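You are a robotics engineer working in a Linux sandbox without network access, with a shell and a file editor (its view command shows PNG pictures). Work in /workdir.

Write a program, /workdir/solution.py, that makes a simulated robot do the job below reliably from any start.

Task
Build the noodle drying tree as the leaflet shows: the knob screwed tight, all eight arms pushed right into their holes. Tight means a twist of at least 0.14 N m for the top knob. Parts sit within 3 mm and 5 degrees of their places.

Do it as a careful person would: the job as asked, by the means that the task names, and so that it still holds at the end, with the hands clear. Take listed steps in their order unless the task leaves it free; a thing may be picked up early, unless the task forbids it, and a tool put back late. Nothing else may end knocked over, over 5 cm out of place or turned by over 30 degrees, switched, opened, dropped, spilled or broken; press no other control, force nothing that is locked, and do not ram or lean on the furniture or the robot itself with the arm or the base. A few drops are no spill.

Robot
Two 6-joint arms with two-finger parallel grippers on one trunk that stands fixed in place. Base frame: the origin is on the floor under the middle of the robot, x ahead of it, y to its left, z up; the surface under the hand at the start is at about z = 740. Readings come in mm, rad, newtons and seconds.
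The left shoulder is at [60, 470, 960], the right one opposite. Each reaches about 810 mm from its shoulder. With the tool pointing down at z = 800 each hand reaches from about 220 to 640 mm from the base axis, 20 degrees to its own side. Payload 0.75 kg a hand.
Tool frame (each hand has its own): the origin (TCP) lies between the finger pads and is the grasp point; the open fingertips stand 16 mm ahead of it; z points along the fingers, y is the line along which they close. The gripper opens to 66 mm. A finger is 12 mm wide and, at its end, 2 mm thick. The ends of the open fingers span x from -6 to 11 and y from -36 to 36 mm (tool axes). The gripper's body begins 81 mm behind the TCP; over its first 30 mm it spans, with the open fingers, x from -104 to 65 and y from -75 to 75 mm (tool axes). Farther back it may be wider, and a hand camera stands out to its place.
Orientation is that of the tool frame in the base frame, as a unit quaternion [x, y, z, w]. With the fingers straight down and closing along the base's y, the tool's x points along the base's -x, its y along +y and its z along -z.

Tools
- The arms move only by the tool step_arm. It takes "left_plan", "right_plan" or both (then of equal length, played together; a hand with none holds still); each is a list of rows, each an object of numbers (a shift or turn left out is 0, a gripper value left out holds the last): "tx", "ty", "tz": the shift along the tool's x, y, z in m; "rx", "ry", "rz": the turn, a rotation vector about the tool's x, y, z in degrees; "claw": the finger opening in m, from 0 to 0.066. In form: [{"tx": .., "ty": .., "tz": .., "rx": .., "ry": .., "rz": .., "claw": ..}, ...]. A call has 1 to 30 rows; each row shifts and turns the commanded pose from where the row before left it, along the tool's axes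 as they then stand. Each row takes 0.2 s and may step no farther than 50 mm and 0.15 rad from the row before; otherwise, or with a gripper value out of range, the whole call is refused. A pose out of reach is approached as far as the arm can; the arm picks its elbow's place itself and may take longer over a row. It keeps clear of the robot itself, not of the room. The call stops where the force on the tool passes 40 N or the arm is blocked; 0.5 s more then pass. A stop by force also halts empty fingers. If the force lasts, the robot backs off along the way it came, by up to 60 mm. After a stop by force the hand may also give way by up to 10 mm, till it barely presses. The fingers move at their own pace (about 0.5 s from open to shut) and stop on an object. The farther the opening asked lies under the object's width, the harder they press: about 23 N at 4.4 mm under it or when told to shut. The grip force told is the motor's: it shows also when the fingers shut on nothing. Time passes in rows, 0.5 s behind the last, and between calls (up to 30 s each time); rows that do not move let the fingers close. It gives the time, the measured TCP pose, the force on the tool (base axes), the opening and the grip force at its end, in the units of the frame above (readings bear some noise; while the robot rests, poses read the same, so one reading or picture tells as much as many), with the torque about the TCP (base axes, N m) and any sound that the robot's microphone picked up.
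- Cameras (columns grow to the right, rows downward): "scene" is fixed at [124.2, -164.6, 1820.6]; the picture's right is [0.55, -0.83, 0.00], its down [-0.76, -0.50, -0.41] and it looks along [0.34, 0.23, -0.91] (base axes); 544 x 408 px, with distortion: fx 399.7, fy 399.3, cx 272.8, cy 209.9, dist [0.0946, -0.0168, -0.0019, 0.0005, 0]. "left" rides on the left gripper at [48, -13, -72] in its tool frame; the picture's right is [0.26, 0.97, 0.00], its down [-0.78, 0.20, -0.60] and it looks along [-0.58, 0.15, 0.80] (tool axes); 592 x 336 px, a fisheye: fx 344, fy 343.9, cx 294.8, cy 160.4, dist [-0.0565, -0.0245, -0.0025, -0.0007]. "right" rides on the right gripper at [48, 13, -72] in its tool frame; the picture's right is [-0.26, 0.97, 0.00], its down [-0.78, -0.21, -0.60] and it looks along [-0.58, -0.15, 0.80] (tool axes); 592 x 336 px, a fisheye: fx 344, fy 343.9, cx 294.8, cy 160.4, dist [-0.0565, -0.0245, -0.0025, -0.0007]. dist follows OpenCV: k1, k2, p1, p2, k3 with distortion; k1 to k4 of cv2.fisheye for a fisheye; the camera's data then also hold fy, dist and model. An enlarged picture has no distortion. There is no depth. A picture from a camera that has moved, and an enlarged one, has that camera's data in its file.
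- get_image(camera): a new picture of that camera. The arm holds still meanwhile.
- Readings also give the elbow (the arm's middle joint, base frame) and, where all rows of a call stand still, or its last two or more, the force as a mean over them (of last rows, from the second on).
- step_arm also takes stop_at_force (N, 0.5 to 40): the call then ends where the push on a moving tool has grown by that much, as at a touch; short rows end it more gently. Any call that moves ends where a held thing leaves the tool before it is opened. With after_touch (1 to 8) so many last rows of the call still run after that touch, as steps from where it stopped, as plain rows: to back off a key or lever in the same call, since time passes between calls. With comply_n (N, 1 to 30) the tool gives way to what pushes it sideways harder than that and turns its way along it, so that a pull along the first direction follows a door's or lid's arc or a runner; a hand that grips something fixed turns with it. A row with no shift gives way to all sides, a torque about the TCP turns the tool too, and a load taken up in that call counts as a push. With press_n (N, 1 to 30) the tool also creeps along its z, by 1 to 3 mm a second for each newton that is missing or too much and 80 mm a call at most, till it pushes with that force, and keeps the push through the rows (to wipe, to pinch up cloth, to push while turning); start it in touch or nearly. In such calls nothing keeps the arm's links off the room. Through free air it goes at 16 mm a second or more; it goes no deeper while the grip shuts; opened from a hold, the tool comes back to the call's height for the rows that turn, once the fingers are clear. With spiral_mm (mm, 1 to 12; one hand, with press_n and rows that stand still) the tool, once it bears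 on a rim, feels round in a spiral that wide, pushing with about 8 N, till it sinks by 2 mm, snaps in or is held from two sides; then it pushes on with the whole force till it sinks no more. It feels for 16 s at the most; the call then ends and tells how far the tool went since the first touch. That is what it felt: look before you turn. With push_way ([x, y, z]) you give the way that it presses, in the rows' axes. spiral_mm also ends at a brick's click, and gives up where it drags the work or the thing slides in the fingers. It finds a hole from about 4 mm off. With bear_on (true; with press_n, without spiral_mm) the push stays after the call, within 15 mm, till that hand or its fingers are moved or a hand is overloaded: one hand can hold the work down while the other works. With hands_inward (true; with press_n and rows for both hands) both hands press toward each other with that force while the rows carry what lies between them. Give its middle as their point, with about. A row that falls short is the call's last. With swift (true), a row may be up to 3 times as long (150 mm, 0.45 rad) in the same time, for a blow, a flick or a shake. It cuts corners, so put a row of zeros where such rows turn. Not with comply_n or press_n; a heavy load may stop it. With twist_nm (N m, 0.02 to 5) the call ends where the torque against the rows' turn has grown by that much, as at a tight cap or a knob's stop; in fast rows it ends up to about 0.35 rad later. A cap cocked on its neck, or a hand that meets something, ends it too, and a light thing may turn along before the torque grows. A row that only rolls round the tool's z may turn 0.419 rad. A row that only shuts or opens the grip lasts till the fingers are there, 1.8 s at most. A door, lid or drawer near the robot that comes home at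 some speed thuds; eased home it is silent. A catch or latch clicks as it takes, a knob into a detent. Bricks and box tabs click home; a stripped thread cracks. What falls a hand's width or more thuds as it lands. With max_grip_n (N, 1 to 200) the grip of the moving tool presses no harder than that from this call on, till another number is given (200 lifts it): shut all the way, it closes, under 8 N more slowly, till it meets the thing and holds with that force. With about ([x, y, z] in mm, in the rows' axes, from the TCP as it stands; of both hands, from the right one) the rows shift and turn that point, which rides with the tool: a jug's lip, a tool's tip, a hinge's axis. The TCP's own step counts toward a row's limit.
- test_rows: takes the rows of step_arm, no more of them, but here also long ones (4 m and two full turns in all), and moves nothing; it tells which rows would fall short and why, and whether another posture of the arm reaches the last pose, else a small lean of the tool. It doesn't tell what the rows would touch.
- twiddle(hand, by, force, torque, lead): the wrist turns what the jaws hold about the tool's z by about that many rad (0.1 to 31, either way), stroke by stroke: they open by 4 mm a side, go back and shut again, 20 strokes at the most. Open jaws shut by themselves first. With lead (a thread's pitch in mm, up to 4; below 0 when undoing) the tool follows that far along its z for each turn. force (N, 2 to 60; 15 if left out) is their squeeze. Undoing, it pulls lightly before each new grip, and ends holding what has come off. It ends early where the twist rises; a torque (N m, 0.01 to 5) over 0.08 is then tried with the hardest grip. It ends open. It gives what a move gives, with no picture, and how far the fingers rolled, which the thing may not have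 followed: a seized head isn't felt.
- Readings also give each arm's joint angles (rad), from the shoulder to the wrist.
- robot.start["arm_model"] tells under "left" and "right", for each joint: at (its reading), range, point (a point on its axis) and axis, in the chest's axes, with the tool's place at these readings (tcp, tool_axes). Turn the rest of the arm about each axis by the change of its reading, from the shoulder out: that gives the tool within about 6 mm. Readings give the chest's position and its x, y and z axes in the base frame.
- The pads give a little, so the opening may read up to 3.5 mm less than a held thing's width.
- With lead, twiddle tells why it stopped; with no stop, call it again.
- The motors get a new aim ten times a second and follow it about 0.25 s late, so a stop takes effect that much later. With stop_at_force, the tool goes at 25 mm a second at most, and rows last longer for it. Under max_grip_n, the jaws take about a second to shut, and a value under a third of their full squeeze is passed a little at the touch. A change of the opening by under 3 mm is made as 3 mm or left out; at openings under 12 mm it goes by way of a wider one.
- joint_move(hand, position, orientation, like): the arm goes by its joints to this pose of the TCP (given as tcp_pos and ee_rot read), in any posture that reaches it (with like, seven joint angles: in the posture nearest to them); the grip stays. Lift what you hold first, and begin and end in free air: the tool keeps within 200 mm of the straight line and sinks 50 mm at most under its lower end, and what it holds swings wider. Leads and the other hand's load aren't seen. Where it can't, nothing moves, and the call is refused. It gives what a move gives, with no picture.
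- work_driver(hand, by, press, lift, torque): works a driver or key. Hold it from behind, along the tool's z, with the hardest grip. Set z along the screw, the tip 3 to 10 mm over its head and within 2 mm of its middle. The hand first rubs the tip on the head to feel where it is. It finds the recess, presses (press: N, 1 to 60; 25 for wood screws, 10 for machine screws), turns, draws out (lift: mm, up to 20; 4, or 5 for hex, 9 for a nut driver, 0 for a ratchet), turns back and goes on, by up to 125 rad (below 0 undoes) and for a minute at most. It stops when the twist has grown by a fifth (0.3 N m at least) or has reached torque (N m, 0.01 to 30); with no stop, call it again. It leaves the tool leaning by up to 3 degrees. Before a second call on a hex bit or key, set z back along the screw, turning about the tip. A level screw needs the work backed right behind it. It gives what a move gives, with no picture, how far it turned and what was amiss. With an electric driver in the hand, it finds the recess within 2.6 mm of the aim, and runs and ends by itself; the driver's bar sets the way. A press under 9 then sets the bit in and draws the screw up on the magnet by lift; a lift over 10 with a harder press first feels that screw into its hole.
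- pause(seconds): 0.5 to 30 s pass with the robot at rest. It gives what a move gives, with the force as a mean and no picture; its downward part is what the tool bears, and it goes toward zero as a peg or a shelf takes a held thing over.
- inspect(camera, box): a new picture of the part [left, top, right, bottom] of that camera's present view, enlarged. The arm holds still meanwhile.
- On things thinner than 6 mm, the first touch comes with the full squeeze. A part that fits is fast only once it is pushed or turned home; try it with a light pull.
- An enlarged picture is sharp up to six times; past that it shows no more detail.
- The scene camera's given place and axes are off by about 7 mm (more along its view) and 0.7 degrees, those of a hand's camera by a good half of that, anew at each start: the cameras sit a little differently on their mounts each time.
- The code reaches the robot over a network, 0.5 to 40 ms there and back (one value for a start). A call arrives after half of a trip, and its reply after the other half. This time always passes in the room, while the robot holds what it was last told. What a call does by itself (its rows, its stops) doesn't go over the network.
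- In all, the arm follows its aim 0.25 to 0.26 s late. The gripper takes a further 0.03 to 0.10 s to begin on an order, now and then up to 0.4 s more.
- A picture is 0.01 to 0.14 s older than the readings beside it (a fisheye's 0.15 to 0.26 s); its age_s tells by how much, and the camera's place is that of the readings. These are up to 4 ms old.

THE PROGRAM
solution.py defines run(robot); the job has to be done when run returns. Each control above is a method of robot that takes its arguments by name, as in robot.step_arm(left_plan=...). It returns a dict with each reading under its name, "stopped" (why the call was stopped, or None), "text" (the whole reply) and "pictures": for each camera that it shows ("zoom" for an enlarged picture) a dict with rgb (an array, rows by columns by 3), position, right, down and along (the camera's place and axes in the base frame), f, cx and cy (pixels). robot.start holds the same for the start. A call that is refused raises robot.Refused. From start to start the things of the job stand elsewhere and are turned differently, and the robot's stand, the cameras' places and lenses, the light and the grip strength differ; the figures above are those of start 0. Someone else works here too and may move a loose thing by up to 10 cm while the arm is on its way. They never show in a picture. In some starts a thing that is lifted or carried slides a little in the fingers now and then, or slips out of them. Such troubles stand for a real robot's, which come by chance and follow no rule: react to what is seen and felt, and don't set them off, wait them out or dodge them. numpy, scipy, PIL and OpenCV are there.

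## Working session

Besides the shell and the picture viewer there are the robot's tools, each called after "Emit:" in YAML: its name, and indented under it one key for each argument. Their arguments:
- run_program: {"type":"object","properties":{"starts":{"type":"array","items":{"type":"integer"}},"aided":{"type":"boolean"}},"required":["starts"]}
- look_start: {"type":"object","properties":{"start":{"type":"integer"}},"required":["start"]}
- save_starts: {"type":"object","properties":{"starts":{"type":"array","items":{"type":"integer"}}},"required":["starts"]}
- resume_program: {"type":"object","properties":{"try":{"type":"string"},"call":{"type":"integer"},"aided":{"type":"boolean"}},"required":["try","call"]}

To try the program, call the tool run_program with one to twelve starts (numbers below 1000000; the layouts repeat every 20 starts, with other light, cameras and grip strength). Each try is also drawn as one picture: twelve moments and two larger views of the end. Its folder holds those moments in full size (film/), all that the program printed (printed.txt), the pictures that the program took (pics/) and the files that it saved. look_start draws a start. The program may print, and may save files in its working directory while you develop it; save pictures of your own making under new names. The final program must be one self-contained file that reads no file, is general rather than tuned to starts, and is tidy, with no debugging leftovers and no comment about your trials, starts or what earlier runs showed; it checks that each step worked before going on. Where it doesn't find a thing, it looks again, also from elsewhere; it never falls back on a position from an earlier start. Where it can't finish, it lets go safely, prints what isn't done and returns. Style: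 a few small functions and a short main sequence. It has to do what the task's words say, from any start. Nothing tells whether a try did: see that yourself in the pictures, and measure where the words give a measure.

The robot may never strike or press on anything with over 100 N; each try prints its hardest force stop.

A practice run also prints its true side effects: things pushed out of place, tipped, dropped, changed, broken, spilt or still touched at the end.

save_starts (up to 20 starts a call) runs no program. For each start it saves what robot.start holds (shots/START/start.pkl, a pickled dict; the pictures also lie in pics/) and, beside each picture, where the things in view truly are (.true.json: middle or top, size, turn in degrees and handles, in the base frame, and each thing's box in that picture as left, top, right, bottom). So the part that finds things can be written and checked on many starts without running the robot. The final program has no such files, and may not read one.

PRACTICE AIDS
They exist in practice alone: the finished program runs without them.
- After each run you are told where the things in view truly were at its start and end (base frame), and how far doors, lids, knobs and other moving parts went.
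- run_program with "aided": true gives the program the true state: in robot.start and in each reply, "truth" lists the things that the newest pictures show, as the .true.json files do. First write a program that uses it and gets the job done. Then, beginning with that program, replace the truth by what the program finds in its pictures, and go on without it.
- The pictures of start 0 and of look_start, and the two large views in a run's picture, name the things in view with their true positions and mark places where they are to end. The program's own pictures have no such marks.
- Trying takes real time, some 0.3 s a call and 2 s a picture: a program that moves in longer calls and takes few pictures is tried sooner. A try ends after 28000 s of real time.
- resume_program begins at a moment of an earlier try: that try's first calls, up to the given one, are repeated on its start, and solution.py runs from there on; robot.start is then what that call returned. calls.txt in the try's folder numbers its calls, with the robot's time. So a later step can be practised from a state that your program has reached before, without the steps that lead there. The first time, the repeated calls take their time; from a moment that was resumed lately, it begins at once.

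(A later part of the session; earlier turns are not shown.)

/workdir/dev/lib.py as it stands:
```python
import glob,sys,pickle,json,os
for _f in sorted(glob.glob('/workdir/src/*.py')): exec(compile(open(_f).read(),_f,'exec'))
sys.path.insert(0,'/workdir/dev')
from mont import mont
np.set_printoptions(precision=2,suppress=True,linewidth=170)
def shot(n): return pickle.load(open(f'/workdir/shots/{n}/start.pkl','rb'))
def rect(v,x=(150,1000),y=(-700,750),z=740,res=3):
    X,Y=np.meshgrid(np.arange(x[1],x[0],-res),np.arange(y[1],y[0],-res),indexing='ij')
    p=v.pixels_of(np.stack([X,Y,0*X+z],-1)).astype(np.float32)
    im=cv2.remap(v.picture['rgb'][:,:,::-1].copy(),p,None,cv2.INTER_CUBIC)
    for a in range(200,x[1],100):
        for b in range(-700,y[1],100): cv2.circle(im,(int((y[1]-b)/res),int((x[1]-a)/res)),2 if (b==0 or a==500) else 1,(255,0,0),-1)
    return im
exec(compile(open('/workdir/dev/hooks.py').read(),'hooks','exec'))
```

```bash
cd /workdir; cat src/57_survey.py src/60_handle.py
```

```text
# ---------------------------------------------------------------- the survey

# The left arm's views for the calibration; the right arm's are their mirror images. Per view: the point
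# looked at, the azimuth from the shoulder's bearing, the dip, the distance and the roll (mm and degrees).
SCAN = ((450, 150, 40, 70, 450, 0), (450, 300, 20, 80, 350, 0), (600, 300, 20, 60, 400, 0), (450, 300, -20, 40, 450, -90),
        (500, 0, 0, 40, 450, -90), (500, 0, 40, 40, 450, -90), (450, 150, 40, 40, 400, 45), (450, 150, -40, 105, 300, 90))
# Rounds of the calibration, from coarse to fine: how far the pictures are shrunk, and the reaches in pixels.
ROUNDS = [[(12, (6, 5, 4, 3)), (8, (5, 4, 3))], [(8, (6, 4, 3)), (5, (5, 4))], [(3, (6, 4, 3)), (2, (4, 3)), (1, (4, 3, 2))]]
ROBOT_PLATE = box((-200, 205), (-650, 650), (740, 835))
LEAFLET = Shape(solids=[Solid([(x, y, z) for x, z in ((0, 740), (155, 1010), (400, 740), (400, 1010)) for y in (-620, 0)])])


def scan(shop, arm):
    shop.park(shop.partner(arm))
    for x, y, aside, dip, distance, roll in SCAN:
        point = np.array([x, arm.sign * y, TABLE])
        heading = bearing(point - arm.shoulder) + arm.sign * aside * DEG
        shop.travel(arm, arm.viewing(point, heading, dip * DEG, distance, arm.sign * roll * DEG))
        yield shop.look(arm)


def calibrate(shop, views, things, stages):
    """Fit the joints' offsets, the mounts of shoulders and cameras, and the things' places to the views.

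    Returns the share of the outlines that found an edge.
    """
    arms, stood = (shop.left, shop.right), [thing.T for thing in things]
    spreads = np.r_[np.tile(np.r_[np.full(6, 2 * DEG), spread(4, 0.3), spread(1.5, 0.25)], 2), np.tile([50, 50, 0.3], len(things))]
    x = np.zeros(len(spreads))
    x[:36] = np.ravel([np.r_[a.offset, gap_to(a.told_camera, a.camera), gap_to(pose(a.shoulder), a.mount)] for a in arms])

    def model(x):
        for arm, (offset, camera, mount) in zip(arms, x[:36].reshape(2, 3, 6)):
            arm.offset, arm.camera, arm.mount = offset, nudged(arm.told_camera, camera), nudged(pose(arm.shoulder), mount)
        poses, seen = [slid(T, dx) for T, dx in zip(stood, x[36:].reshape(-1, 3))], []
        for view in views:
            tool = inv(view.arm.camera)
            room = tool @ inv(view.arm.forward(view.angles + view.arm.offset))
            seen += [room @ T for T in poses] + [tool @ pose([0, side * view.gap / 2, 0]) for side in FINGER_EDGES]
        return seen

    shapes = [thing.shape for thing in things] + list(FINGER_EDGES.values())
    for factor, reaches in stages:
        coarse = [view.shrunk(factor) for view in views]
        x, found, count = fit([(view, shape) for view in coarse for shape in shapes], model, spreads, reaches, x)
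        model(x)
        views = [placed(view) for view in views]
    for thing, T, dx in zip(things, stood, x[36:].reshape(-1, 3)):
        thing.T = slid(T, dx)
    return np.average(found, weights=count + 1e-6)


def table_edge(views, base):
    plan = Plan(views, (130, -400), (base.at[0] - 110, 400), TABLE, 4)
    return plan.points[0, np.argmax(plan.edges[0].mean(0) * plan.rises(plan.tint(RED, GREEN))[0].mean(0)), 0]


def survey(shop):
    """Calibrate the arms on the boards and the base, then find the parts."""
    shop.things = []
    shop.keep_out = [(box((150, 1100), (-600, 750), (740, 870)) + box((600, 1100), (-600, 750), (870, 1020)), np.eye(4))]
    left, right = list(scan(shop, shop.left)), list(scan(shop, shop.right))
    slant, square = np.arange(-30, 31, 3) * DEG, np.arange(0, 90, 3) * DEG
    for stages in ROUNDS:
        shop.things = [Thing(kind, spot_slab(views, kind, (200, y0), (800, y1), yaws)) for kind, views, y0, y1, yaws in (
            ('parts board', left, -50, 650, slant), ('dowel board', right, -600, 100, slant), ('base', left + right, -300, 300, square))]
        found = calibrate(shop, left + right, shop.things, stages)
    if found < 0.5:
        raise Trouble('the calibration does not fit the pictures')
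    shop.table_edge, rack = table_edge(left + right, shop['base']), shop['dowel board'].T
    shop.keep_out = [(ROBOT_PLATE, np.eye(4)), (LEAFLET, pose([rack[0, 3] + 120, 0, 0]))]
    shop.things += [Thing('dowel', rack @ pose([0, y, 18.5], LYING)) for y in np.arange(-122.5, 123, 35)]
    shop.things += [Thing('post', shop['parts board'].T @ pose([3, 115, 21], LYING))]
    centre = shop['parts board'].at + [45, 0, 0]
    take_stock(shop, left + right + sweep(shop, centre), centre)
    return True


# ---------------------------------------------------------------- taking and carrying

# Per part, in the order of preference: the hand's leans from the part's axis in degrees (below zero with the
# camera toward the part's top), the heights on that axis to grip at, and how far toward the fingertips it lies.
GRIPS = {
    'post': ((68, 76, 84), (-46, -30, -10, 20, 42, 82), (0, 8, 12)),
    'long sleeve': ((55, 65, 75), (20, 32), (0, 6)),
    'dark hub': ((42, 48, 30), (5, 7, 9), (2, 6)),
    'short sleeve': ((45, 55, 65), (4, 10), (0, 6)),
    'red hub': ((25, 35, 15, 45), (4, 6, 8), (2, 6)),
    'washer': ((20, 30, 10, 38), (1.5, 3, 4, 5), (11.5,)),
    'knob': ((0,), (2, 5), (8,)),
    'dowel': ((-60, 60, -75, 75, 90, -90), (20, 0, 35, 50), (7, 11, 13.5)),
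}
PASSING_GRIPS = dict(GRIPS, knob=((48, 35, 60, 135), (0, 2), (8, 11)), dowel=((55, -55, 62, -62, 70, -70, 85, -85), (28, 20), (7, 11, 13.5)))
SECOND_GRIPS = dict(GRIPS, dowel=((60, -60, 45, -45, 75, -75, 30, 82, -82, 90, -90), (35, 20, 50, 61), (7, 11)))
DRAGGING_GRIPS = (68, 62, 76), (-46, -38), (0, 8)
WIDTHS = {'post': 14, 'long sleeve': 32, 'short sleeve': 32, 'dark hub': 60, 'red hub': 60, 'washer': 40, 'knob': 30, 'dowel': 9}
RELEASE = {kind: width + 12 for kind, width in WIDTHS.items()} | {'dowel': 36}
RETREAT = dict.fromkeys(WIDTHS, 45) | {'knob': 24}


class Seat:
    """A part's place on its anchor, or in the room. It may go there turned by any multiple of pitch degrees.

    It comes along -z: it is measured at the height hover, and enters its seat at the height entry.
    """

    def __init__(self, kind, anchor, place, entry, hover, pitch, lying=False):
        self.kind, self.anchor, self.place, self.lying = kind, anchor, place, lying
        self.entry, self.hover, self.pitch = entry, hover, pitch
        turns = [yawed(angle * DEG) for angle in range(0, 360, pitch)]
        self.spins = [a @ LYING @ b for a in turns for b in turns] if lying else turns
        self.spin, self.fastened = self.spins[0], kind != 'knob'

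    @property
    def T(self):
        return self.anchor.T @ self.place if self.anchor else self.place

    def above(self, height):
        return self.T @ pose([0, 0, height], self.spin)

    def tool(self, part, height):
        return self.above(height) @ inv(part.place)

    def close_in(self, part, height, tries):
        """Settle a held part at that height, with its leading end in line."""
        part.carrier.settle(self.tool(part, height), tries, backed(part.place, half_length(part.kind)), 0.4)

    def height(self, part):
        return (inv(self.T) @ part.T)[2, 3]

    def engages(self, part):
        """Whether the part is in line with the seat, and no higher than where it hovers."""
        offset = inv(self.T) @ part.T
        return norm(offset[:2, 3]) < 12 and -8 < offset[2, 3] < self.hover + 8 and offset[2, 2] > 0.95

    def take_spin_of(self, part):
        self.spin = max(self.spins, key=lambda spin: np.sum(self.T[:3, :3] @ spin * part.T[:3, :3]))

    def rest_of_way(self, part):
        """This seat for a part that engages it already, and keeps its spin."""
        self.take_spin_of(part)
        return Seat(self.kind, self.anchor, self.place @ pose(R=self.spin), self.entry, self.height(part), 360)

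    def postures(self, arm, grip):
        """The costs, spins and hovering postures with which a part in that grip can be seated, best first."""
        options, spin = [], self.spin
        for self.spin in self.spins:
            high = arm.solve(self.above(self.hover + 4) @ grip)
            low = None if high is None else arm.solve(self.above(0) @ grip)
            if low is not None:
                upward = max((self.above(0) @ grip)[2, 2] + 0.3, 0)
                options.append((strain(high) + strain(low) + 2 * np.abs(high - low).max() + 3 * upward, self.spin, high))
        self.spin = spin
        return sorted(options, key=lambda option: option[0])

    def choose(self, room, grip):
        """Settle on the best spin for which the hand's way is free; returns the hovering posture or None."""
        for _, self.spin, q in self.postures(room.arm, grip)[:16]:
            down = room.arm.straight(q, self.above(0) @ grip, 25)
            back = down and room.arm.straight(down[-1], backed(self.above(0) @ grip, RETREAT[self.kind]), 25)
            if back and all(room.clearance(p, RELEASE[self.kind]) > 1 for p in [q] + down + back):
                return q
        return None


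def on_knob(shop, arm, lean, aside):
    """The tool's pose with shut fingertips on top of the knob; its lean, and its turn from the shoulder's bearing, in degrees."""
    top = apply(shop['knob'].T, half_length('knob') * UP)
    R = pointing(bearing(top - arm.shoulder) + aside * DEG, lean * DEG)
    return pose(top - R @ FINGERTIP, R)


def standing_by(shop, arm, seat):
    """The posture of the arm that does not seat the part. For a dowel, it needs room to steady the tree."""
    return arm.solve(on_knob(shop, arm, 55, 0)) if seat.kind == 'dowel' and seat.anchor else arm.rest


def run_up(part):
    """From how far the hand comes up to a part. There is little reach to spare over the stud."""
    return 27 if part.kind == 'knob' and part.entered else 55


def plan_grasp(shop, arm, part, seat, grips, shifts=()):
    """The best free grasp that also reaches the seat: the tool's pose in the part's frame, and the opening.

    The other hand makes these shifts from where it is; with none, it goes out of the way.
    """
    options, seating = [], {}
    for (i, lean), (j, height), (k, depth) in itertools.product(*map(enumerate, grips)):
        for azimuth in range(0, 360, 90 if part.kind == 'post' else 15):
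            grip = pose([0, 0, height], pointing(azimuth * DEG, lean * DEG)) @ pose([-4.5 * (lean != 0), 0, -depth])
            key = i, j, k, azimuth % seat.pitch
            for side in (np.eye(4), FLIP)[:1 if part.kind in ('post', 'knob') or seat.engages(part) else 2]:
                T = part.T @ side @ grip
                q = arm.solve(T) if T[2, 2] < -0.15 else None
                if q is not None:
                    if key not in seating:
                        seating[key] = min([option[0] for option in seat.postures(arm, grip)] + [np.inf])
                    options.append((strain(q) + seating[key] / 2 + 0.2 * (i + j + k) + 3 * abs(T[2, 1]), key, grip, side, q))
    partner = shop.partner(arm)
    room, later = (Room(shop, arm, [part], q) for q in (None if shifts else partner.rest, standing_by(shop, partner, seat)))
    for shift in shifts:
        room.make_way(shift)
    blocked, routes = set(), 5
    for cost, key, grip, side, q in sorted(options, key=lambda option: option[0])[:400]:
        for opening in np.minimum(WIDTHS[part.kind] + np.array([16, 9]), OPEN):
            if cost < np.inf and routes and key not in blocked and room.clearance(q, opening) > 1.5:
                path = arm.straight(q, backed(part.T @ side @ grip, run_up(part)), 14)
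                if not path or any(room.clearance(p, opening) < 3 for p in path):
                    continue
                if seat.choose(later, grip) is None:
                    blocked.add(key)
                elif room.route(path[-1], opening, 12):
                    part.T = part.T @ side
                    return grip, opening
                else:
                    routes -= 1
                break
    return None


def holds(arm, part):
    return abs(arm.gap + 1.5 - WIDTHS[part.kind]) < 3.5


def come_up(shop, arm, part, grip, opening):
    """Bring the open hand to just before a part. Returns its view from there."""
    arm.set_gap(opening)
    shop.travel(arm, arm.solve(backed(part.T @ grip, run_up(part)), arm.solve(part.T @ grip)))
    return shop.look(arm, np.vstack([part.corners, around(part.at, 40)]))


def close_on(arm, part, grip):
    T = part.T @ grip
    arm.glide(backed(T, 26))
    arm.settle(backed(T, 26), 3, along=0.4)
    arm.glide(backed(T, 3), 6)
    arm.settle(T)
    arm.set_gap(0)
    if not holds(arm, part):
        let_go(arm, part)
        raise Trouble(f'the fingers did not close on the {part.kind}')
    part.ride_on(arm)
    part.place[1, 3], part.attempts = 0, 0


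def take(shop, arm, part, grip, opening):
    """Close the hand on a part, after a last look from just before it."""
    planned = part.at
    if not confirm(shop, [come_up(shop, arm, part, grip, opening)], part, SEEN, 8):
        raise Trouble(f'the {part.kind} is no longer where it was')
    if norm(part.at - planned) > 7:
        raise Trouble(f'the {part.kind} has moved')
    close_on(arm, part, grip)


def retreat(arm, part):
    return -RETREAT[part.kind] * arm.T[:3, 2]


def let_go(arm, part):
    arm.relax()
    arm.set_gap(RELEASE[part.kind])
    arm.glide(pose(retreat(arm, part)) @ arm.T, 8)


def carry(shop, arm, part, seat):
    """Bring a held part to hover over its seat. Returns whether the arm reaches it."""
    q = seat.choose(Room(shop, arm, beside=standing_by(shop, shop.partner(arm), seat)), inv(part.place))
    if q is not None:
        shop.park(shop.partner(arm))
        shop.travel(arm, q)
        arm.glide(seat.tool(part, seat.hover), 2)
    return q is not None


def places_to_put_down(shop, arm, kind, taker, avoid=()):
    """Seats on the bare table within the arm's reach, the handiest for the taker first."""
    points = np.array([(x, y, TABLE) for x in range(260, 700, 30) for y in range(-500, 560, 30)])
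    standing = [thing for thing in shop.things if not isinstance(thing.carrier, Arm)]
    room = shop.room_at(points, [*standing, *avoid]) - SHAPES[kind].solids[0].radius
    cost = np.maximum(level_span(points, taker.shoulder), 480) - 2 * np.minimum(room, 30)
    best = [points[k] for k in np.argsort(cost) if room[k] > 12 and level_span(points[k], arm.shoulder) < 680][:24:2]
    upright = [Seat(kind, None, pose(point + half_length(kind) * UP), 0, 25, 15) for point in best]
    lying = [Seat(kind, None, pose(point + (WIDTHS[kind] / 2 + drop) * UP), 0, 25, 45, lying=True) for drop in (0, 8, 16) for point in best]
    return lying if kind in ('post', 'dowel') else upright + lying * (kind == 'knob')


def ways_back(part):
    """The seat of a post or a dowel where it was taken from, if it is one."""
    if part.kind in ('post', 'dowel') and part.taken_from is not None:
        seat = Seat(part.kind, None, lifted(part.taken_from, 1.5), 0, 25, 90 if part.kind == 'post' else 15, lying=True)
        seat.spins = [spin for spin in seat.spins if abs(spin[0, 2]) > 0.99]
        yield seat


def meeting_places(shop, giver):
    """Seats in the air over the tree, where a dowel lies across between the arms."""
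    return [Seat('dowel', None, pose([shop['post'].at[0] + x, 0, z], turn([side * giver.sign * np.pi / 2, 0, 0])), 0, 0, 15)
            for side in (-1, 1) for x, z in ((110, 1030), (40, 1060), (-30, 1080))]


def stopovers(shop, arm, seat):
    """Where an arm can leave a part that it cannot bring to its seat, so that it can be taken on from there."""
    if seat.kind == 'dowel':
        yield from meeting_places(shop, arm)
        return
    if seat.kind == 'knob':
        yield seat
    taker = shop.nearest_first(seat.T[:3, 3])[0]
    for place in places_to_put_down(shop, arm, seat.kind, taker):
        if place.lying or plan_grasp(shop, taker, Thing(seat.kind, place.T), seat, GRIPS[seat.kind]):
            yield place


def choose_hand(shop, part, ways):
    """The arm, grip and opening for the first of the ways (arm, seat, grips) that is open. The other arm makes way."""
    for arm, seat, grips in ways:
        if grasp := plan_grasp(shop, arm, part, seat, grips):
            shop.park(shop.partner(arm))
            return arm, *grasp
    raise Trouble(f'no hand can take the {part.kind}')


def pick(shop, part, ways, lift=50):
    arm, grip, opening = choose_hand(shop, part, ways)
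    take(shop, arm, part, grip, opening)
    if lift:
        part.taken_from = pose(part.at, yawed(bearing(part.axis)))
        arm.glide(lifted(arm.T, lift))
    return arm


def ways_to_go_on(shop, part, seat):
    return ((arm, seat.rest_of_way(part), SECOND_GRIPS[part.kind]) for arm in shop.nearest_first(part.at))


def fetch(shop, part, seat):
    """Take a part so that it can go to its seat, or else so that it can be passed on."""
    arms = shop.nearest_first(part.at)
    part.attempts += 1
    if seat.engages(part):
        return pick(shop, part, ways_to_go_on(shop, part, seat), lift=0)
    direct = ((arm, seat, GRIPS[part.kind]) for arm in arms)
    passing = ((arm, stop, PASSING_GRIPS[part.kind]) for arm in arms for stop in stopovers(shop, arm, seat))
    return pick(shop, part, itertools.chain(direct, passing))


def put_down(shop, arm, part, seats):
    for seat in seats:
        if carry(shop, arm, part, seat):
            arm.glide(seat.tool(part, 6), 4)
            for height in 2, -1.5:
                arm.settle(seat.tool(part, height), 1)
            part.ride_on(None)
            part.sure = False
            return let_go(arm, part)
    raise Trouble(f'no place to put the {part.kind} down')


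def set_aside(shop, part, avoid=()):
    """Put a part back, or down on the bare table, clear of the things to avoid."""
    def places(arm):
        return places_to_put_down(shop, arm, part.kind, arm, avoid)

    if not isinstance(part.carrier, Arm):
        pick(shop, part, ((arm, place, PASSING_GRIPS[part.kind]) for arm in shop.nearest_first(part.at) for place in places(arm)))
    put_down(shop, part.carrier, part, [*ways_back(part), *places(part.carrier)])


def hand_over(shop, giver, part, seat):
    taker = shop.partner(giver)
    for meeting in meeting_places(shop, giver):
        if carry(shop, giver, part, meeting) and (grasp := plan_grasp(shop, taker, part, seat, GRIPS[part.kind], [retreat(giver, part)])):
            giver.relax()
            take(shop, taker, part, *grasp)
            return let_go(giver, part)
    raise Trouble(f'the {part.kind} cannot change hands')
```

```bash
cd /workdir; cat dev/z1.py; cat dev/hooks.py; cat dev/r1.py; cat dev/res.sh dev/build.sh; ls dev; ls runs | tail -15; ls runs/065_start34 | head -80
```

```text
# ======== logging of a whole run
def _now(shop): return f'[{shop.robot.n} t{shop.left.readings["time_s"]:.0f} c{time.process_time():.0f}]'
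def _truth(shop, kinds, near=None):
    out = ''
    for t in shop.robot.last_truth or []:
        k = NAMES.get(t['name'], t['name'])
        if k in kinds and (near is None or k != 'dowel' or norm(np.array(t['centre']) - near) < 30):
            out += f" | TRUE {k} {t['centre']} y{t['yaw']} t{t['tilt']} {t['foot_top_z']}"
    return out
def _wrap(name, before=None, after=None):
    f = globals()[name]
    def g(*a, **k):
        if before: before(*a, **k)
        r = f(*a, **k)
        if after: after(r, *a, **k)
        return r
    globals()[name] = g
_wrap('take', lambda shop, arm, part, grip, op: print(_now(shop), f'take {part.kind} {arm.side} lean {np.degrees(np.arccos(-grip[2,2])):.0f} h {grip[2,3]:.0f} open {op:.0f} at {part.at}'),
      lambda r, shop, arm, part, grip, op: print(f'     gap {arm.gap} miss {gs(gap_to(part.place, inv(grip)))}'))
_wrap('locate', None, lambda r, shop, part: print(_now(shop), 'locate', part.kind, ps(r.T) if r else None, _truth(shop, [part.kind], part.at)))
_wrap('locate_base', None, lambda r, shop: print(_now(shop), 'base', ps(shop['base'].T), _truth(shop, ['base'])))
_wrap('work_spot', None, lambda r, shop: print('     spot', r[0], [t.kind for t in r[1]]))
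_wrap('sweep', lambda shop, c: print(_now(shop), 'sweep', c))
_wrap('put_down', lambda shop, arm, part, seats: print(_now(shop), 'put down', part.kind))
_wrap('screw_down', None, lambda r, shop, arm, knob: print('     screwed', arm.reading('moment'), arm.T[:3, 3]))
def _radii(shop, T=None):
    T = T or shop.robot._r.get_image(camera='scene').get('truth', []); g = {t['name']: np.array(t['centre']) for t in T}; out = []
    for t in T:
        c = np.array(t['centre']); hub = 'dark hub' if c[2] < 915 else 'red hub'
        if t['name'] == 'dowel arm' and 860 < c[2] < 975 and hub in g:
            d = c - g[hub]; out.append((hub[0], round(bearing(d) / DEG), round(float(norm(d[:2])) - 82, 1)))
    return ' '.join(f'{h}{a}:{r}' for h, a, r in sorted(out))
def _true_dowel(shop, part, seat):
    T = shop.robot.last_truth or []; hub = [t for t in T if t['name'] == seat.anchor.kind]
    ds = [t for t in T if t['name'] == 'dowel arm' and norm(np.array(t['centre']) - part.at) < 25]
    if not hub or not ds: return ''
    d = np.array(ds[0]['centre']) - hub[0]['centre']
    return f"TRUE h {norm(d[:2]) - 82:.1f} dz {d[2]} hub {hub[0]['centre']} y{hub[0]['yaw']} dowel y{ds[0]['yaw']} t{ds[0]['tilt']}"
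def _tilt(shop): return f'tilt {np.degrees(shop["post"].axis[:2])}'
def _fresh(shop):
    if AIDED[0]: shop.robot.last_truth = shop.robot._r.get_image(camera='scene').get('truth', [])
def _hs(r, shop, part, seat, view):
    if FRESH: _fresh(shop)
    print(_now(shop), f'  height {r:.1f} off {(inv(seat.T) @ part.T)[:2, 3]} {_tilt(shop)}', _true_dowel(shop, part, seat), _radii(shop, shop.robot.last_truth) if FRESH else '')
FRESH = False
_wrap('height_seen', None, _hs)
_pressing_pose = pressing_pose
def pressing_pose(shop, arm, *a):
    T, q = _pressing_pose(shop, arm, *a); arm.press_at = T
    print(_now(shop), f'  press {arm.side} lean {np.degrees(np.arccos(-T[2,2])):.0f} aside {np.degrees(wrap(bearing(T[:3,2]) - bearing(T[:3,3] - arm.shoulder))):.0f} strain {strain(q):.2f}')
    return T, q
_play = Arm.play
def play(arm, rows, **o):
    T = arm.T; _play(arm, rows, **o)
    if o.get('bear_on'): arm.pressed = arm.T; print(f'     pressed: before {gap_to(arm.press_at, T)[:3]} after {gap_to(arm.press_at, arm.T)[:3]} F {arm.reading("ft_force")}')
Arm.play = play
_wrap('wiggle', lambda arm, part, seat, h: print(f'     wiggle from {seat.height(part):.1f}'))
_wrap('push_home', lambda shop, part, seat: print(_now(shop), f'push home from {seat.height(part):.1f}'))
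_wrap('come_up', lambda shop, arm, part, grip, op: traceback.extract_stack()[-3].name != 'take' and print(_now(shop), f'  come up {part.kind} {arm.side} lean {np.degrees(np.arccos(-grip[2,2])):.0f} h {grip[2,3]:.0f}'))
_wrap('is_seated', None, lambda r, shop, part, seat: print(_now(shop), 'seated', part.kind, r, (inv(seat.T) @ part.T)[:3, 3],
      _true_dowel(shop, part, seat) + ' ALL ' + (_radii(shop) if AIDED[0] else '') if part.kind == 'dowel' else _truth(shop, [part.kind, 'post'], part.at)))
_measure = measure
def measure(shop, views, part, *a, **k):
    caller = traceback.extract_stack()[-2].name
    if caller == 'see_in_hub': dump((shop, views, part, shop.robot.last_truth), f'sea_{shop.robot.n}.pkl')
    return _measure(shop, views, part, *a, **k)
AIDED = [False]
_wrap('recover', lambda shop, *a: print('     at', '>'.join(f.name for f in traceback.extract_tb(sys.exc_info()[2])[1:] if f.name != 'g')))
import sys
_refine = Workshop.refine
def refine(shop, views, loose, shaky=(), reach=6.0):
    before = {t: t.T for t in loose}
    r = _refine(shop, views, loose, shaky, reach)
    caller = [f.name for f in traceback.extract_stack() if f.name not in ('g', 'refine', 'agreement')]
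    if caller[-2:] == ['measure'] * 2: caller.pop()
    if caller[-1] == 'measure' or caller[-2] in ('take', 'locate', 'locate_base', 'regrip') or caller[-1] in ('steadying', 'push_home'):
        if caller[-1] in ('steadying', 'push_home'): caller.append('')
        ts = list(loose); ts = [ts[0]] + ts[1:][-1:] if len(ts) < 3 or ts[-1].kind not in PLAY or isinstance(ts[-1].carrier, Arm) else [ts[0], ts[-1]]
        print('       fit', caller[-2], ' | '.join(f'{t.kind} {r[t]:.2f} d {gs(gap_to(before[t], t.T))}' for t in ts))
        dbg(shop, views, list(loose), '_' + caller[-2])
    return r
Workshop.refine = refine
_persist = persist
RESUME = None
def persist(shop, step, *seat, **k):
    shop.step_no = getattr(shop, 'step_no', 0) + 1
    if shop.step_no <= getattr(shop, 'skip', 0): return True
    def counted(shop, *seat):
        shop.sub_no = getattr(shop, 'sub_no', 0) + 1
        shop.step_no -= 1; shop.n_calls = shop.robot.n; dump(shop, f'cp_c{shop.robot.n}.pkl'); shop.step_no += 1
        return step(shop, *seat)
    r = _persist(shop, counted, *seat, **k)
    if step is survey: print('survey', [(t.kind, t.at.round().tolist()) for t in shop.things if t.kind != 'dowel'], 'edge', shop.table_edge)
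    checkpoint(shop, shop.step_no)
    if shop.step_no >= STOP_AFTER: raise Hopeless('enough')
    return r
STOP_AFTER = 99
_Workshop_init = Workshop.__init__
def _init(self, robot):
    if RESUME:
        old = resume(robot, *RESUME); self.__dict__ = old.__dict__; self.skip, self.step_no = old.step_no, 0
        for t in self.things: t.attempts = getattr(t, 'attempts', 0); t.taken_from = getattr(t, 'taken_from', None)
    else: _Workshop_init(self, Counted(robot))
    SHOP[:] = [self]; AIDED[0] = 'truth' in robot.start or bool(RESUME)
Workshop.__init__ = _init
_spot = spot
def spot(shop, views, kind, poses, least):
    if traceback.extract_stack()[-2].name == 'locate':
        poses = list(poses); dump((shop, views, kind, poses), f'loc_{shop.robot.n}.pkl')
    return _spot(shop, views, kind, poses, least)
_follow = Arm.follow
def follow(arm, path, learn=0.0):
    q0 = arm.q
    try: _follow(arm, path, learn)
    finally:
        names = [f.name for f in traceback.extract_stack() if f.name not in ('g', 'follow')]
        g = gap_to(arm.forward(path[-1]), arm.T)
        with open('leads.pkl', 'ab') as f: pickle.dump(dict(n=arm.robot.n, side=arm.side, names=names[-3:], q0=q0 - arm.offset, path=np.array(path) - arm.offset, command=arm.command, q=arm.q - arm.offset, learn=learn, load=SHOP[0].load(arm) is not None), f)
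        with open('moves.txt', 'a') as f:
            print(arm.robot.n, arm.side[0], '>'.join(names[-3:]), f'len {norm(gap_to(arm.forward(q0), arm.forward(path[-1]))[:3]):.1f} miss {g[:3].round(1)} {norm(g[3:]) / DEG:.1f} dq {((arm.q - path[-1]) / DEG).round(2)} F {arm.reading("ft_force")} gap {arm.gap}', file=f)
Arm.follow = follow
_set_gap = Arm.set_gap
def set_gap(arm, gap, **o):
    T = arm.T; _set_gap(arm, gap, **o)
    with open('moves.txt', 'a') as f: print(arm.robot.n, arm.side[0], f'set_gap {gap:.0f} -> {arm.gap} moved {gap_to(T, arm.T)[:3].round(1)} F {arm.reading("ft_force")}', file=f)
Arm.set_gap = set_gap
_roll = Arm.roll
def roll(arm, to, step=0.4, **o):
    T = arm.T; r = _roll(arm, to, step, **o)
    with open('moves.txt', 'a') as f: print(arm.robot.n, arm.side[0], f'roll {to:.2f} -> {arm.q[5]:.2f} {r} moved {gap_to(T, arm.T)[:3].round(1)} F {arm.reading("ft_force")} M {arm.reading("moment")}', file=f)
    return r
Arm.roll = roll
_look = Workshop.look
def look(shop, arm, points=None):
    v = _look(shop, arm, points); os.makedirs('views', exist_ok=True)
    dump(dict(side=arm.side, angles=v.angles, gap=v.gap, beside=v.beside, position=list(v.picture['position']), f=v.picture['f'],
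              things=[(t.kind, t.T) for t in shop.things]), f'views/{shop.robot.n:04d}.pkl')
    return v
Workshop.look = look
import builtins
def print(*a, file=None, **k):
    if file: return builtins.print(*a, file=file, **k)
    with open('log.txt', 'a') as f: builtins.print(*a, file=f, **k)
    if str(a[0]).startswith('Stopped'): builtins.print(*a)

# ======== development hooks (never part of the final program)
import pickle, time, os, traceback
np.set_printoptions(precision=2, suppress=True, linewidth=170)
NAMES = {'weighted tree base': 'base', 'square post': 'post', 'thick washer': 'washer', 'top knob': 'knob', 'dowel arm': 'dowel'}
class Counted:
    def __init__(self, robot, n=0):
        self._r, self.n, self.start, self.Refused, self.last_truth = robot, n, robot.start, robot.Refused, robot.start.get('truth')
    def __getattr__(self, name):
        f = getattr(self._r, name)
        def g(**kw):
            self.n += 1
            r = f(**kw)
            if r.get('truth'): self.last_truth = r['truth']
            return r
        return g
SHOP = []
View.__getstate__ = lambda v: {k: x for k, x in v.__dict__.items() if k not in ('lab', 'clear')}
class _P(pickle.Pickler):
    def persistent_id(self, o):
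        if isinstance(o, Counted): return 'robot'
        if isinstance(o, type) and o.__name__ in globals() and globals()[o.__name__] is o and o.__name__ in ('Workshop','Arm','Thing','View','Lens','Shape','Solid','Job','Seat'): return 'cls:' + o.__name__
        for k, v in SHAPES.items():
            if o is v: return 'shape:' + k
        if o is FOREARM_SHAPE: return 'g:FOREARM_SHAPE'
        for k in (1,-1):
            if o is FINGERS[k]: return 'e:FINGERS[%d]'%k
        for k in PALM:
            if o is PALM[k]: return 'e:PALM[%r]'%k
class _U(pickle.Unpickler):
    def persistent_load(self, pid):
        if pid == 'robot': return self.robot
        a, b = pid.split(':')
        return SHAPES[b] if a == 'shape' else eval(b) if a=='e' else globals()[b]
def dump(obj, name):
    with open(name, 'wb') as f: _P(f).dump(obj)
def load(name, robot=None):
    with open(name, 'rb') as f:
        u = _U(f); u.robot = robot; return u.load()
def checkpoint(shop, name):
    shop.n_calls = shop.robot.n
    dump(shop, f'cp_{name}.pkl'); print(f'CHECKPOINT {name} at call {shop.robot.n} t={shop.left.readings["time_s"]:.0f} cpu={time.process_time():.0f}')
def resume(robot, run, name):
    robot = Counted(robot); shop = load(f'/workdir/runs/{run}/cp_{name}.pkl', robot); robot.n = shop.n_calls; SHOP[:] = [shop]
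    return shop
def true_things(truth):
    out = []
    for t in truth:
        n = NAMES.get(t['name'], t['name']); a = np.radians(t['yaw']); c = np.array(t['centre'], float)
        if n not in SHAPES: continue
        if n == 'dowel': c[2] = 762.5; out.append(Thing(n, pose(c, yawed(a) @ turn([0, np.pi / 2, 0]))))
        elif n == 'post':
            out.append(Thing(n, pose(c, yawed(a + np.pi / 2) @ turn([0, np.pi / 2, 0]))))
            out.append(Thing('parts board', pose(c + yawed(a + np.pi / 2) @ [-3, -115, -21], yawed(a + np.pi / 2))))
        else:
            if n == 'washer': c[2] = t['foot_top_z'][0] + 4.5
            out.append(Thing(n, pose(c, yawed(a))))
    D = np.array([t.at for t in out if t.kind == 'dowel'])
    if len(D) > 1:
        d = D[D[:, 1].argmax()] - D[D[:, 1].argmin()]
        out.append(Thing('dowel board', pose([*D.mean(0)[:2], 744], yawed(bearing(d) - np.pi / 2))))
    return out
def show_truth(shop, *kinds, look=True):
    T = shop.robot.get_image(camera='scene').get('truth', []) if look else shop.robot.last_truth or []
    for t in T:
        if NAMES.get(t['name'], t['name']) in kinds: print('   TRUTH', t['name'], t['centre'], 'yaw', t['yaw'], 'tilt', t['tilt'], t['foot_top_z'])
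def draw(view, things, scale=1, color=(0, 255, 0)):
    im = cv2.resize(view.picture['rgb'][:, :, ::-1].copy(), None, fx=scale, fy=scale, interpolation=cv2.INTER_CUBIC)
    items = [(t.shape, inv(view.T) @ t.T) if isinstance(t, Thing) else t for t in things]
    for s, M in items:
        for u in (view.outline(s, M, [i for i in items if i[0] is not s or i[1] is not M], 6.0 / scale)[1] + 0.5) * scale - 0.5:
            cv2.circle(im, tuple((u * 16).round().astype(int)), 10, color, -1, cv2.LINE_AA, 4)
    return im
def dbg(shop, views, things, tag=''):
    os.makedirs('dbg', exist_ok=True)
    for k, v in enumerate(views): cv2.imwrite(f'dbg/{shop.robot.n:04d}_{k}{tag}.jpg', draw(v, things), [1, 90])
def ps(T): return f'{T[:3,3]} z{T[:3,2]} yaw {np.degrees(bearing(T[:3,0])):.1f}'
def gs(g): return f'{g[:3]} {np.degrees(g[3:])}'
# helpers for looking at a finished run
exec(open('/workdir/dev/lib.py').read())
from PIL import Image
def cp(run, name):
    shop = load(f'/workdir/runs/{run}/cp_{name}.pkl'); SHOP[:] = [shop]; return shop
def pictures(run):
    calls = [int(l.split()[0]) for l in open(f'/workdir/runs/{run}/calls.txt') if l.split()[-1] in ('inspect', 'get_image')]
    files = sorted((f for f in glob.glob(f'/workdir/runs/{run}/pics/*.json') if 'true' not in f and not os.path.basename(f).startswith('000')), key=lambda f: int(os.path.basename(f).split('_')[0]))
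    return dict(zip(calls[-len(files):], files))
def view(run, n, shop):
    f = pictures(run)[n]; pic = json.load(open(f)); pic['rgb'] = np.array(Image.open(f[:-4] + 'png').convert('RGB')); v = View(pic)
    meta = f'/workdir/runs/{run}/views/{n:04d}.pkl'
    if os.path.exists(meta):
        m = load(meta); v.arm = getattr(shop, m['side']); v.angles, v.gap, v.beside = m['angles'], m['gap'], m['beside']; v.then = m['things']
    else:
        L = []
        with open(f'/workdir/runs/{run}/leads.pkl', 'rb') as fh:
            try:
                while True: L.append(pickle.load(fh))
            except EOFError: pass
        last = [l for l in L if l['n'] < n][-1]; a = v.arm = getattr(shop, last['side'])
        v.angles = min(a.postures(a.mount @ pose(-a.shoulder) @ v.told @ inv(a.told_camera)), key=lambda q: norm(q - last['q'])); v.gap = 25; v.beside = []
    v.poses = {t: t.T @ inv(t.place) for t in shop.things}
    return placed(v)
def pmap(f, items):
    import multiprocessing as mp
    cv2.setNumThreads(1)
    with mp.Pool(2) as p:
        for r in p.imap(f, items): print(r, flush=True)
def up(im, k=1): return cv2.resize(np.ascontiguousarray(im.transpose(1,0,2)[::-1,::-1]),None,fx=k,fy=k,interpolation=cv2.INTER_CUBIC)
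def planim(P): return up((cv2.cvtColor(P.colours/LAB_WEIGHTS,cv2.COLOR_Lab2BGR)*255).astype(np.uint8))
def grey(m): return up(np.repeat(np.uint8(np.clip(m,0,1)*255)[...,None],3,2))
_PICS = {}
def view2(run, n, shop):
    """The view taken at my call count n, matched by its camera data."""
    if run not in _PICS: _PICS[run] = [(f, json.load(open(f))) for f in sorted(glob.glob(f'/workdir/runs/{run}/pics/*.json')) if 'true' not in f]
    m = load(f'/workdir/runs/{run}/views/{n:04d}.pkl')
    hits = [(f, p) for f, p in _PICS[run] if 'position' in p and norm(np.subtract(p['position'], m['position'])) < 0.02 and abs(p['f'] - m['f']) < 0.02]
    hits.sort(key=lambda h: int(os.path.basename(h[0]).split('_')[0]))
    earlier = sum(1 for k in range(n - 40, n) if os.path.exists(g := f'/workdir/runs/{run}/views/{k:04d}.pkl') and (o := load(g))['position'] == m['position'] and o['f'] == m['f'])
    f, pic = hits[min(earlier, len(hits) - 1)]; pic = dict(pic); pic['rgb'] = np.array(Image.open(f[:-4] + 'png').convert('RGB')); v = View(pic)
    v.arm = getattr(shop, m['side']); v.angles, v.gap, v.beside, v.then = m['angles'], m['gap'], m['beside'], m['things']
    v.poses = {t: t.T @ inv(t.place) for t in shop.things}
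    return placed(v)
def as_then(shop, v):
    """Put the things where they were believed to be when the view was taken."""
    for t, (k, T) in zip(shop.things, v.then):
        assert t.kind == k
    order = sorted(zip(shop.things, v.then), key=lambda p: sum(p[0].rides_on(o) for o in shop.things))
    for t, (k, T) in order:
        if isinstance(t.carrier, Arm): t.carrier = None
        t.T = T
#!/bin/bash
# dev/res.sh RUN CHECKPOINT [STOP_AFTER]: builds the dev program resuming there and prints the call number
cd /workdir
if [ -z "$1" ]; then echo "" > /tmp/res.py; else
case $2 in c*) C="'$2'";; *) C=$2;; esac
printf "\nRESUME = ('$1', $C)\nSTOP_AFTER = ${3:-99}\n" > /tmp/res.py
grep -h "CHECKPOINT $2 " runs/$1/log.txt; fi
dev/build.sh dev/z1.py /tmp/res.py
#!/bin/bash
# no argument: the final program; else with hooks and an experiment file
cd /workdir
if [ -z "$1" ]; then cat src/*.py > solution.py; else cat src/*.py dev/hooks.py "$@" dev/guard.py > solution.py; fi
python3 -m py_compile solution.py && rm -rf __pycache__ && wc -l solution.py
a0.py
build.sh
cal1.py
cal2.py
creep.py
d1.py
design.py
dry.py
e1.py
e2.py
e3.py
e4.py
guard.py
hooks.py
lg.sh
lib.py
lib0.py
mem.sh
mont.py
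r1.py
res.sh
sub.py
t1.py
t2.py
t3.py
t4.py
t5.py
t6.py
t7.py
v0.py
x1.py
x10.py
x11.py
x12.py
x13.py
x14.py
x2.py
x20.py
x21.py
x22.py
x3.py
x4.py
x5.py
x6.py
x7.py
x7lib.py
x8.py
x9.py
xlib.py
y1.py
z1.py
z2.py
062_start28
063_start28
064_start28
065_start21
065_start24
065_start27
065_start32
065_start33
065_start34
065_start35
065_start36
065_start37
065_start38
065_start39
065_start43
calls.txt
cp_1.pkl
cp_10.pkl
cp_11.pkl
cp_12.pkl
cp_13.pkl
cp_14.pkl
cp_15.pkl
cp_16.pkl
cp_17.pkl
cp_18.pkl
cp_19.pkl
cp_2.pkl
cp_3.pkl
cp_4.pkl
cp_5.pkl
cp_6.pkl
cp_7.pkl
cp_8.pkl
cp_9.pkl
cp_c0.pkl
cp_c1008.pkl
cp_c1033.pkl
cp_c104.pkl
cp_c1075.pkl
cp_c1087.pkl
cp_c1104.pkl
cp_c1140.pkl
cp_c1152.pkl
cp_c1168.pkl
cp_c1193.pkl
cp_c121.pkl
cp_c1243.pkl
cp_c1255.pkl
cp_c1277.pkl
cp_c1327.pkl
cp_c1339.pkl
cp_c1347.pkl
cp_c1355.pkl
cp_c1406.pkl
cp_c1425.pkl
cp_c1470.pkl
cp_c1487.pkl
cp_c1495.pkl
cp_c1503.pkl
cp_c1511.pkl
cp_c1519.pkl
cp_c1527.pkl
cp_c153.pkl
cp_c1535.pkl
cp_c1543.pkl
cp_c1551.pkl
cp_c1559.pkl
cp_c1567.pkl
cp_c1575.pkl
cp_c160.pkl
cp_c182.pkl
cp_c189.pkl
cp_c218.pkl
cp_c255.pkl
cp_c260.pkl
cp_c287.pkl
cp_c319.pkl
cp_c323.pkl
cp_c346.pkl
cp_c378.pkl
cp_c383.pkl
cp_c410.pkl
cp_c437.pkl
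cp_c441.pkl
cp_c467.pkl
cp_c494.pkl
cp_c499.pkl
cp_c529.pkl
cp_c670.pkl
cp_c676.pkl
cp_c697.pkl
cp_c736.pkl
cp_c748.pkl
cp_c767.pkl
```

```bash
cd /workdir; ls /tmp/*.py | head -50
```

```text
/tmp/a.py
/tmp/b.py
/tmp/e.py
/tmp/ed.py
/tmp/ed1.py
/tmp/ed2.py
/tmp/ed3.py
/tmp/ed4.py
/tmp/ed5.py
/tmp/f1.py
/tmp/f2.py
/tmp/f3.py
/tmp/f4.py
/tmp/f5.py
/tmp/k1.py
/tmp/k2.py
/tmp/lay.py
/tmp/q1.py
/tmp/q2.py
/tmp/q3.py
/tmp/q4.py
/tmp/q5.py
/tmp/q6.py
/tmp/q7.py
/tmp/res.py
/tmp/t.py
/tmp/v.py
/tmp/w.py
/tmp/x.py
```

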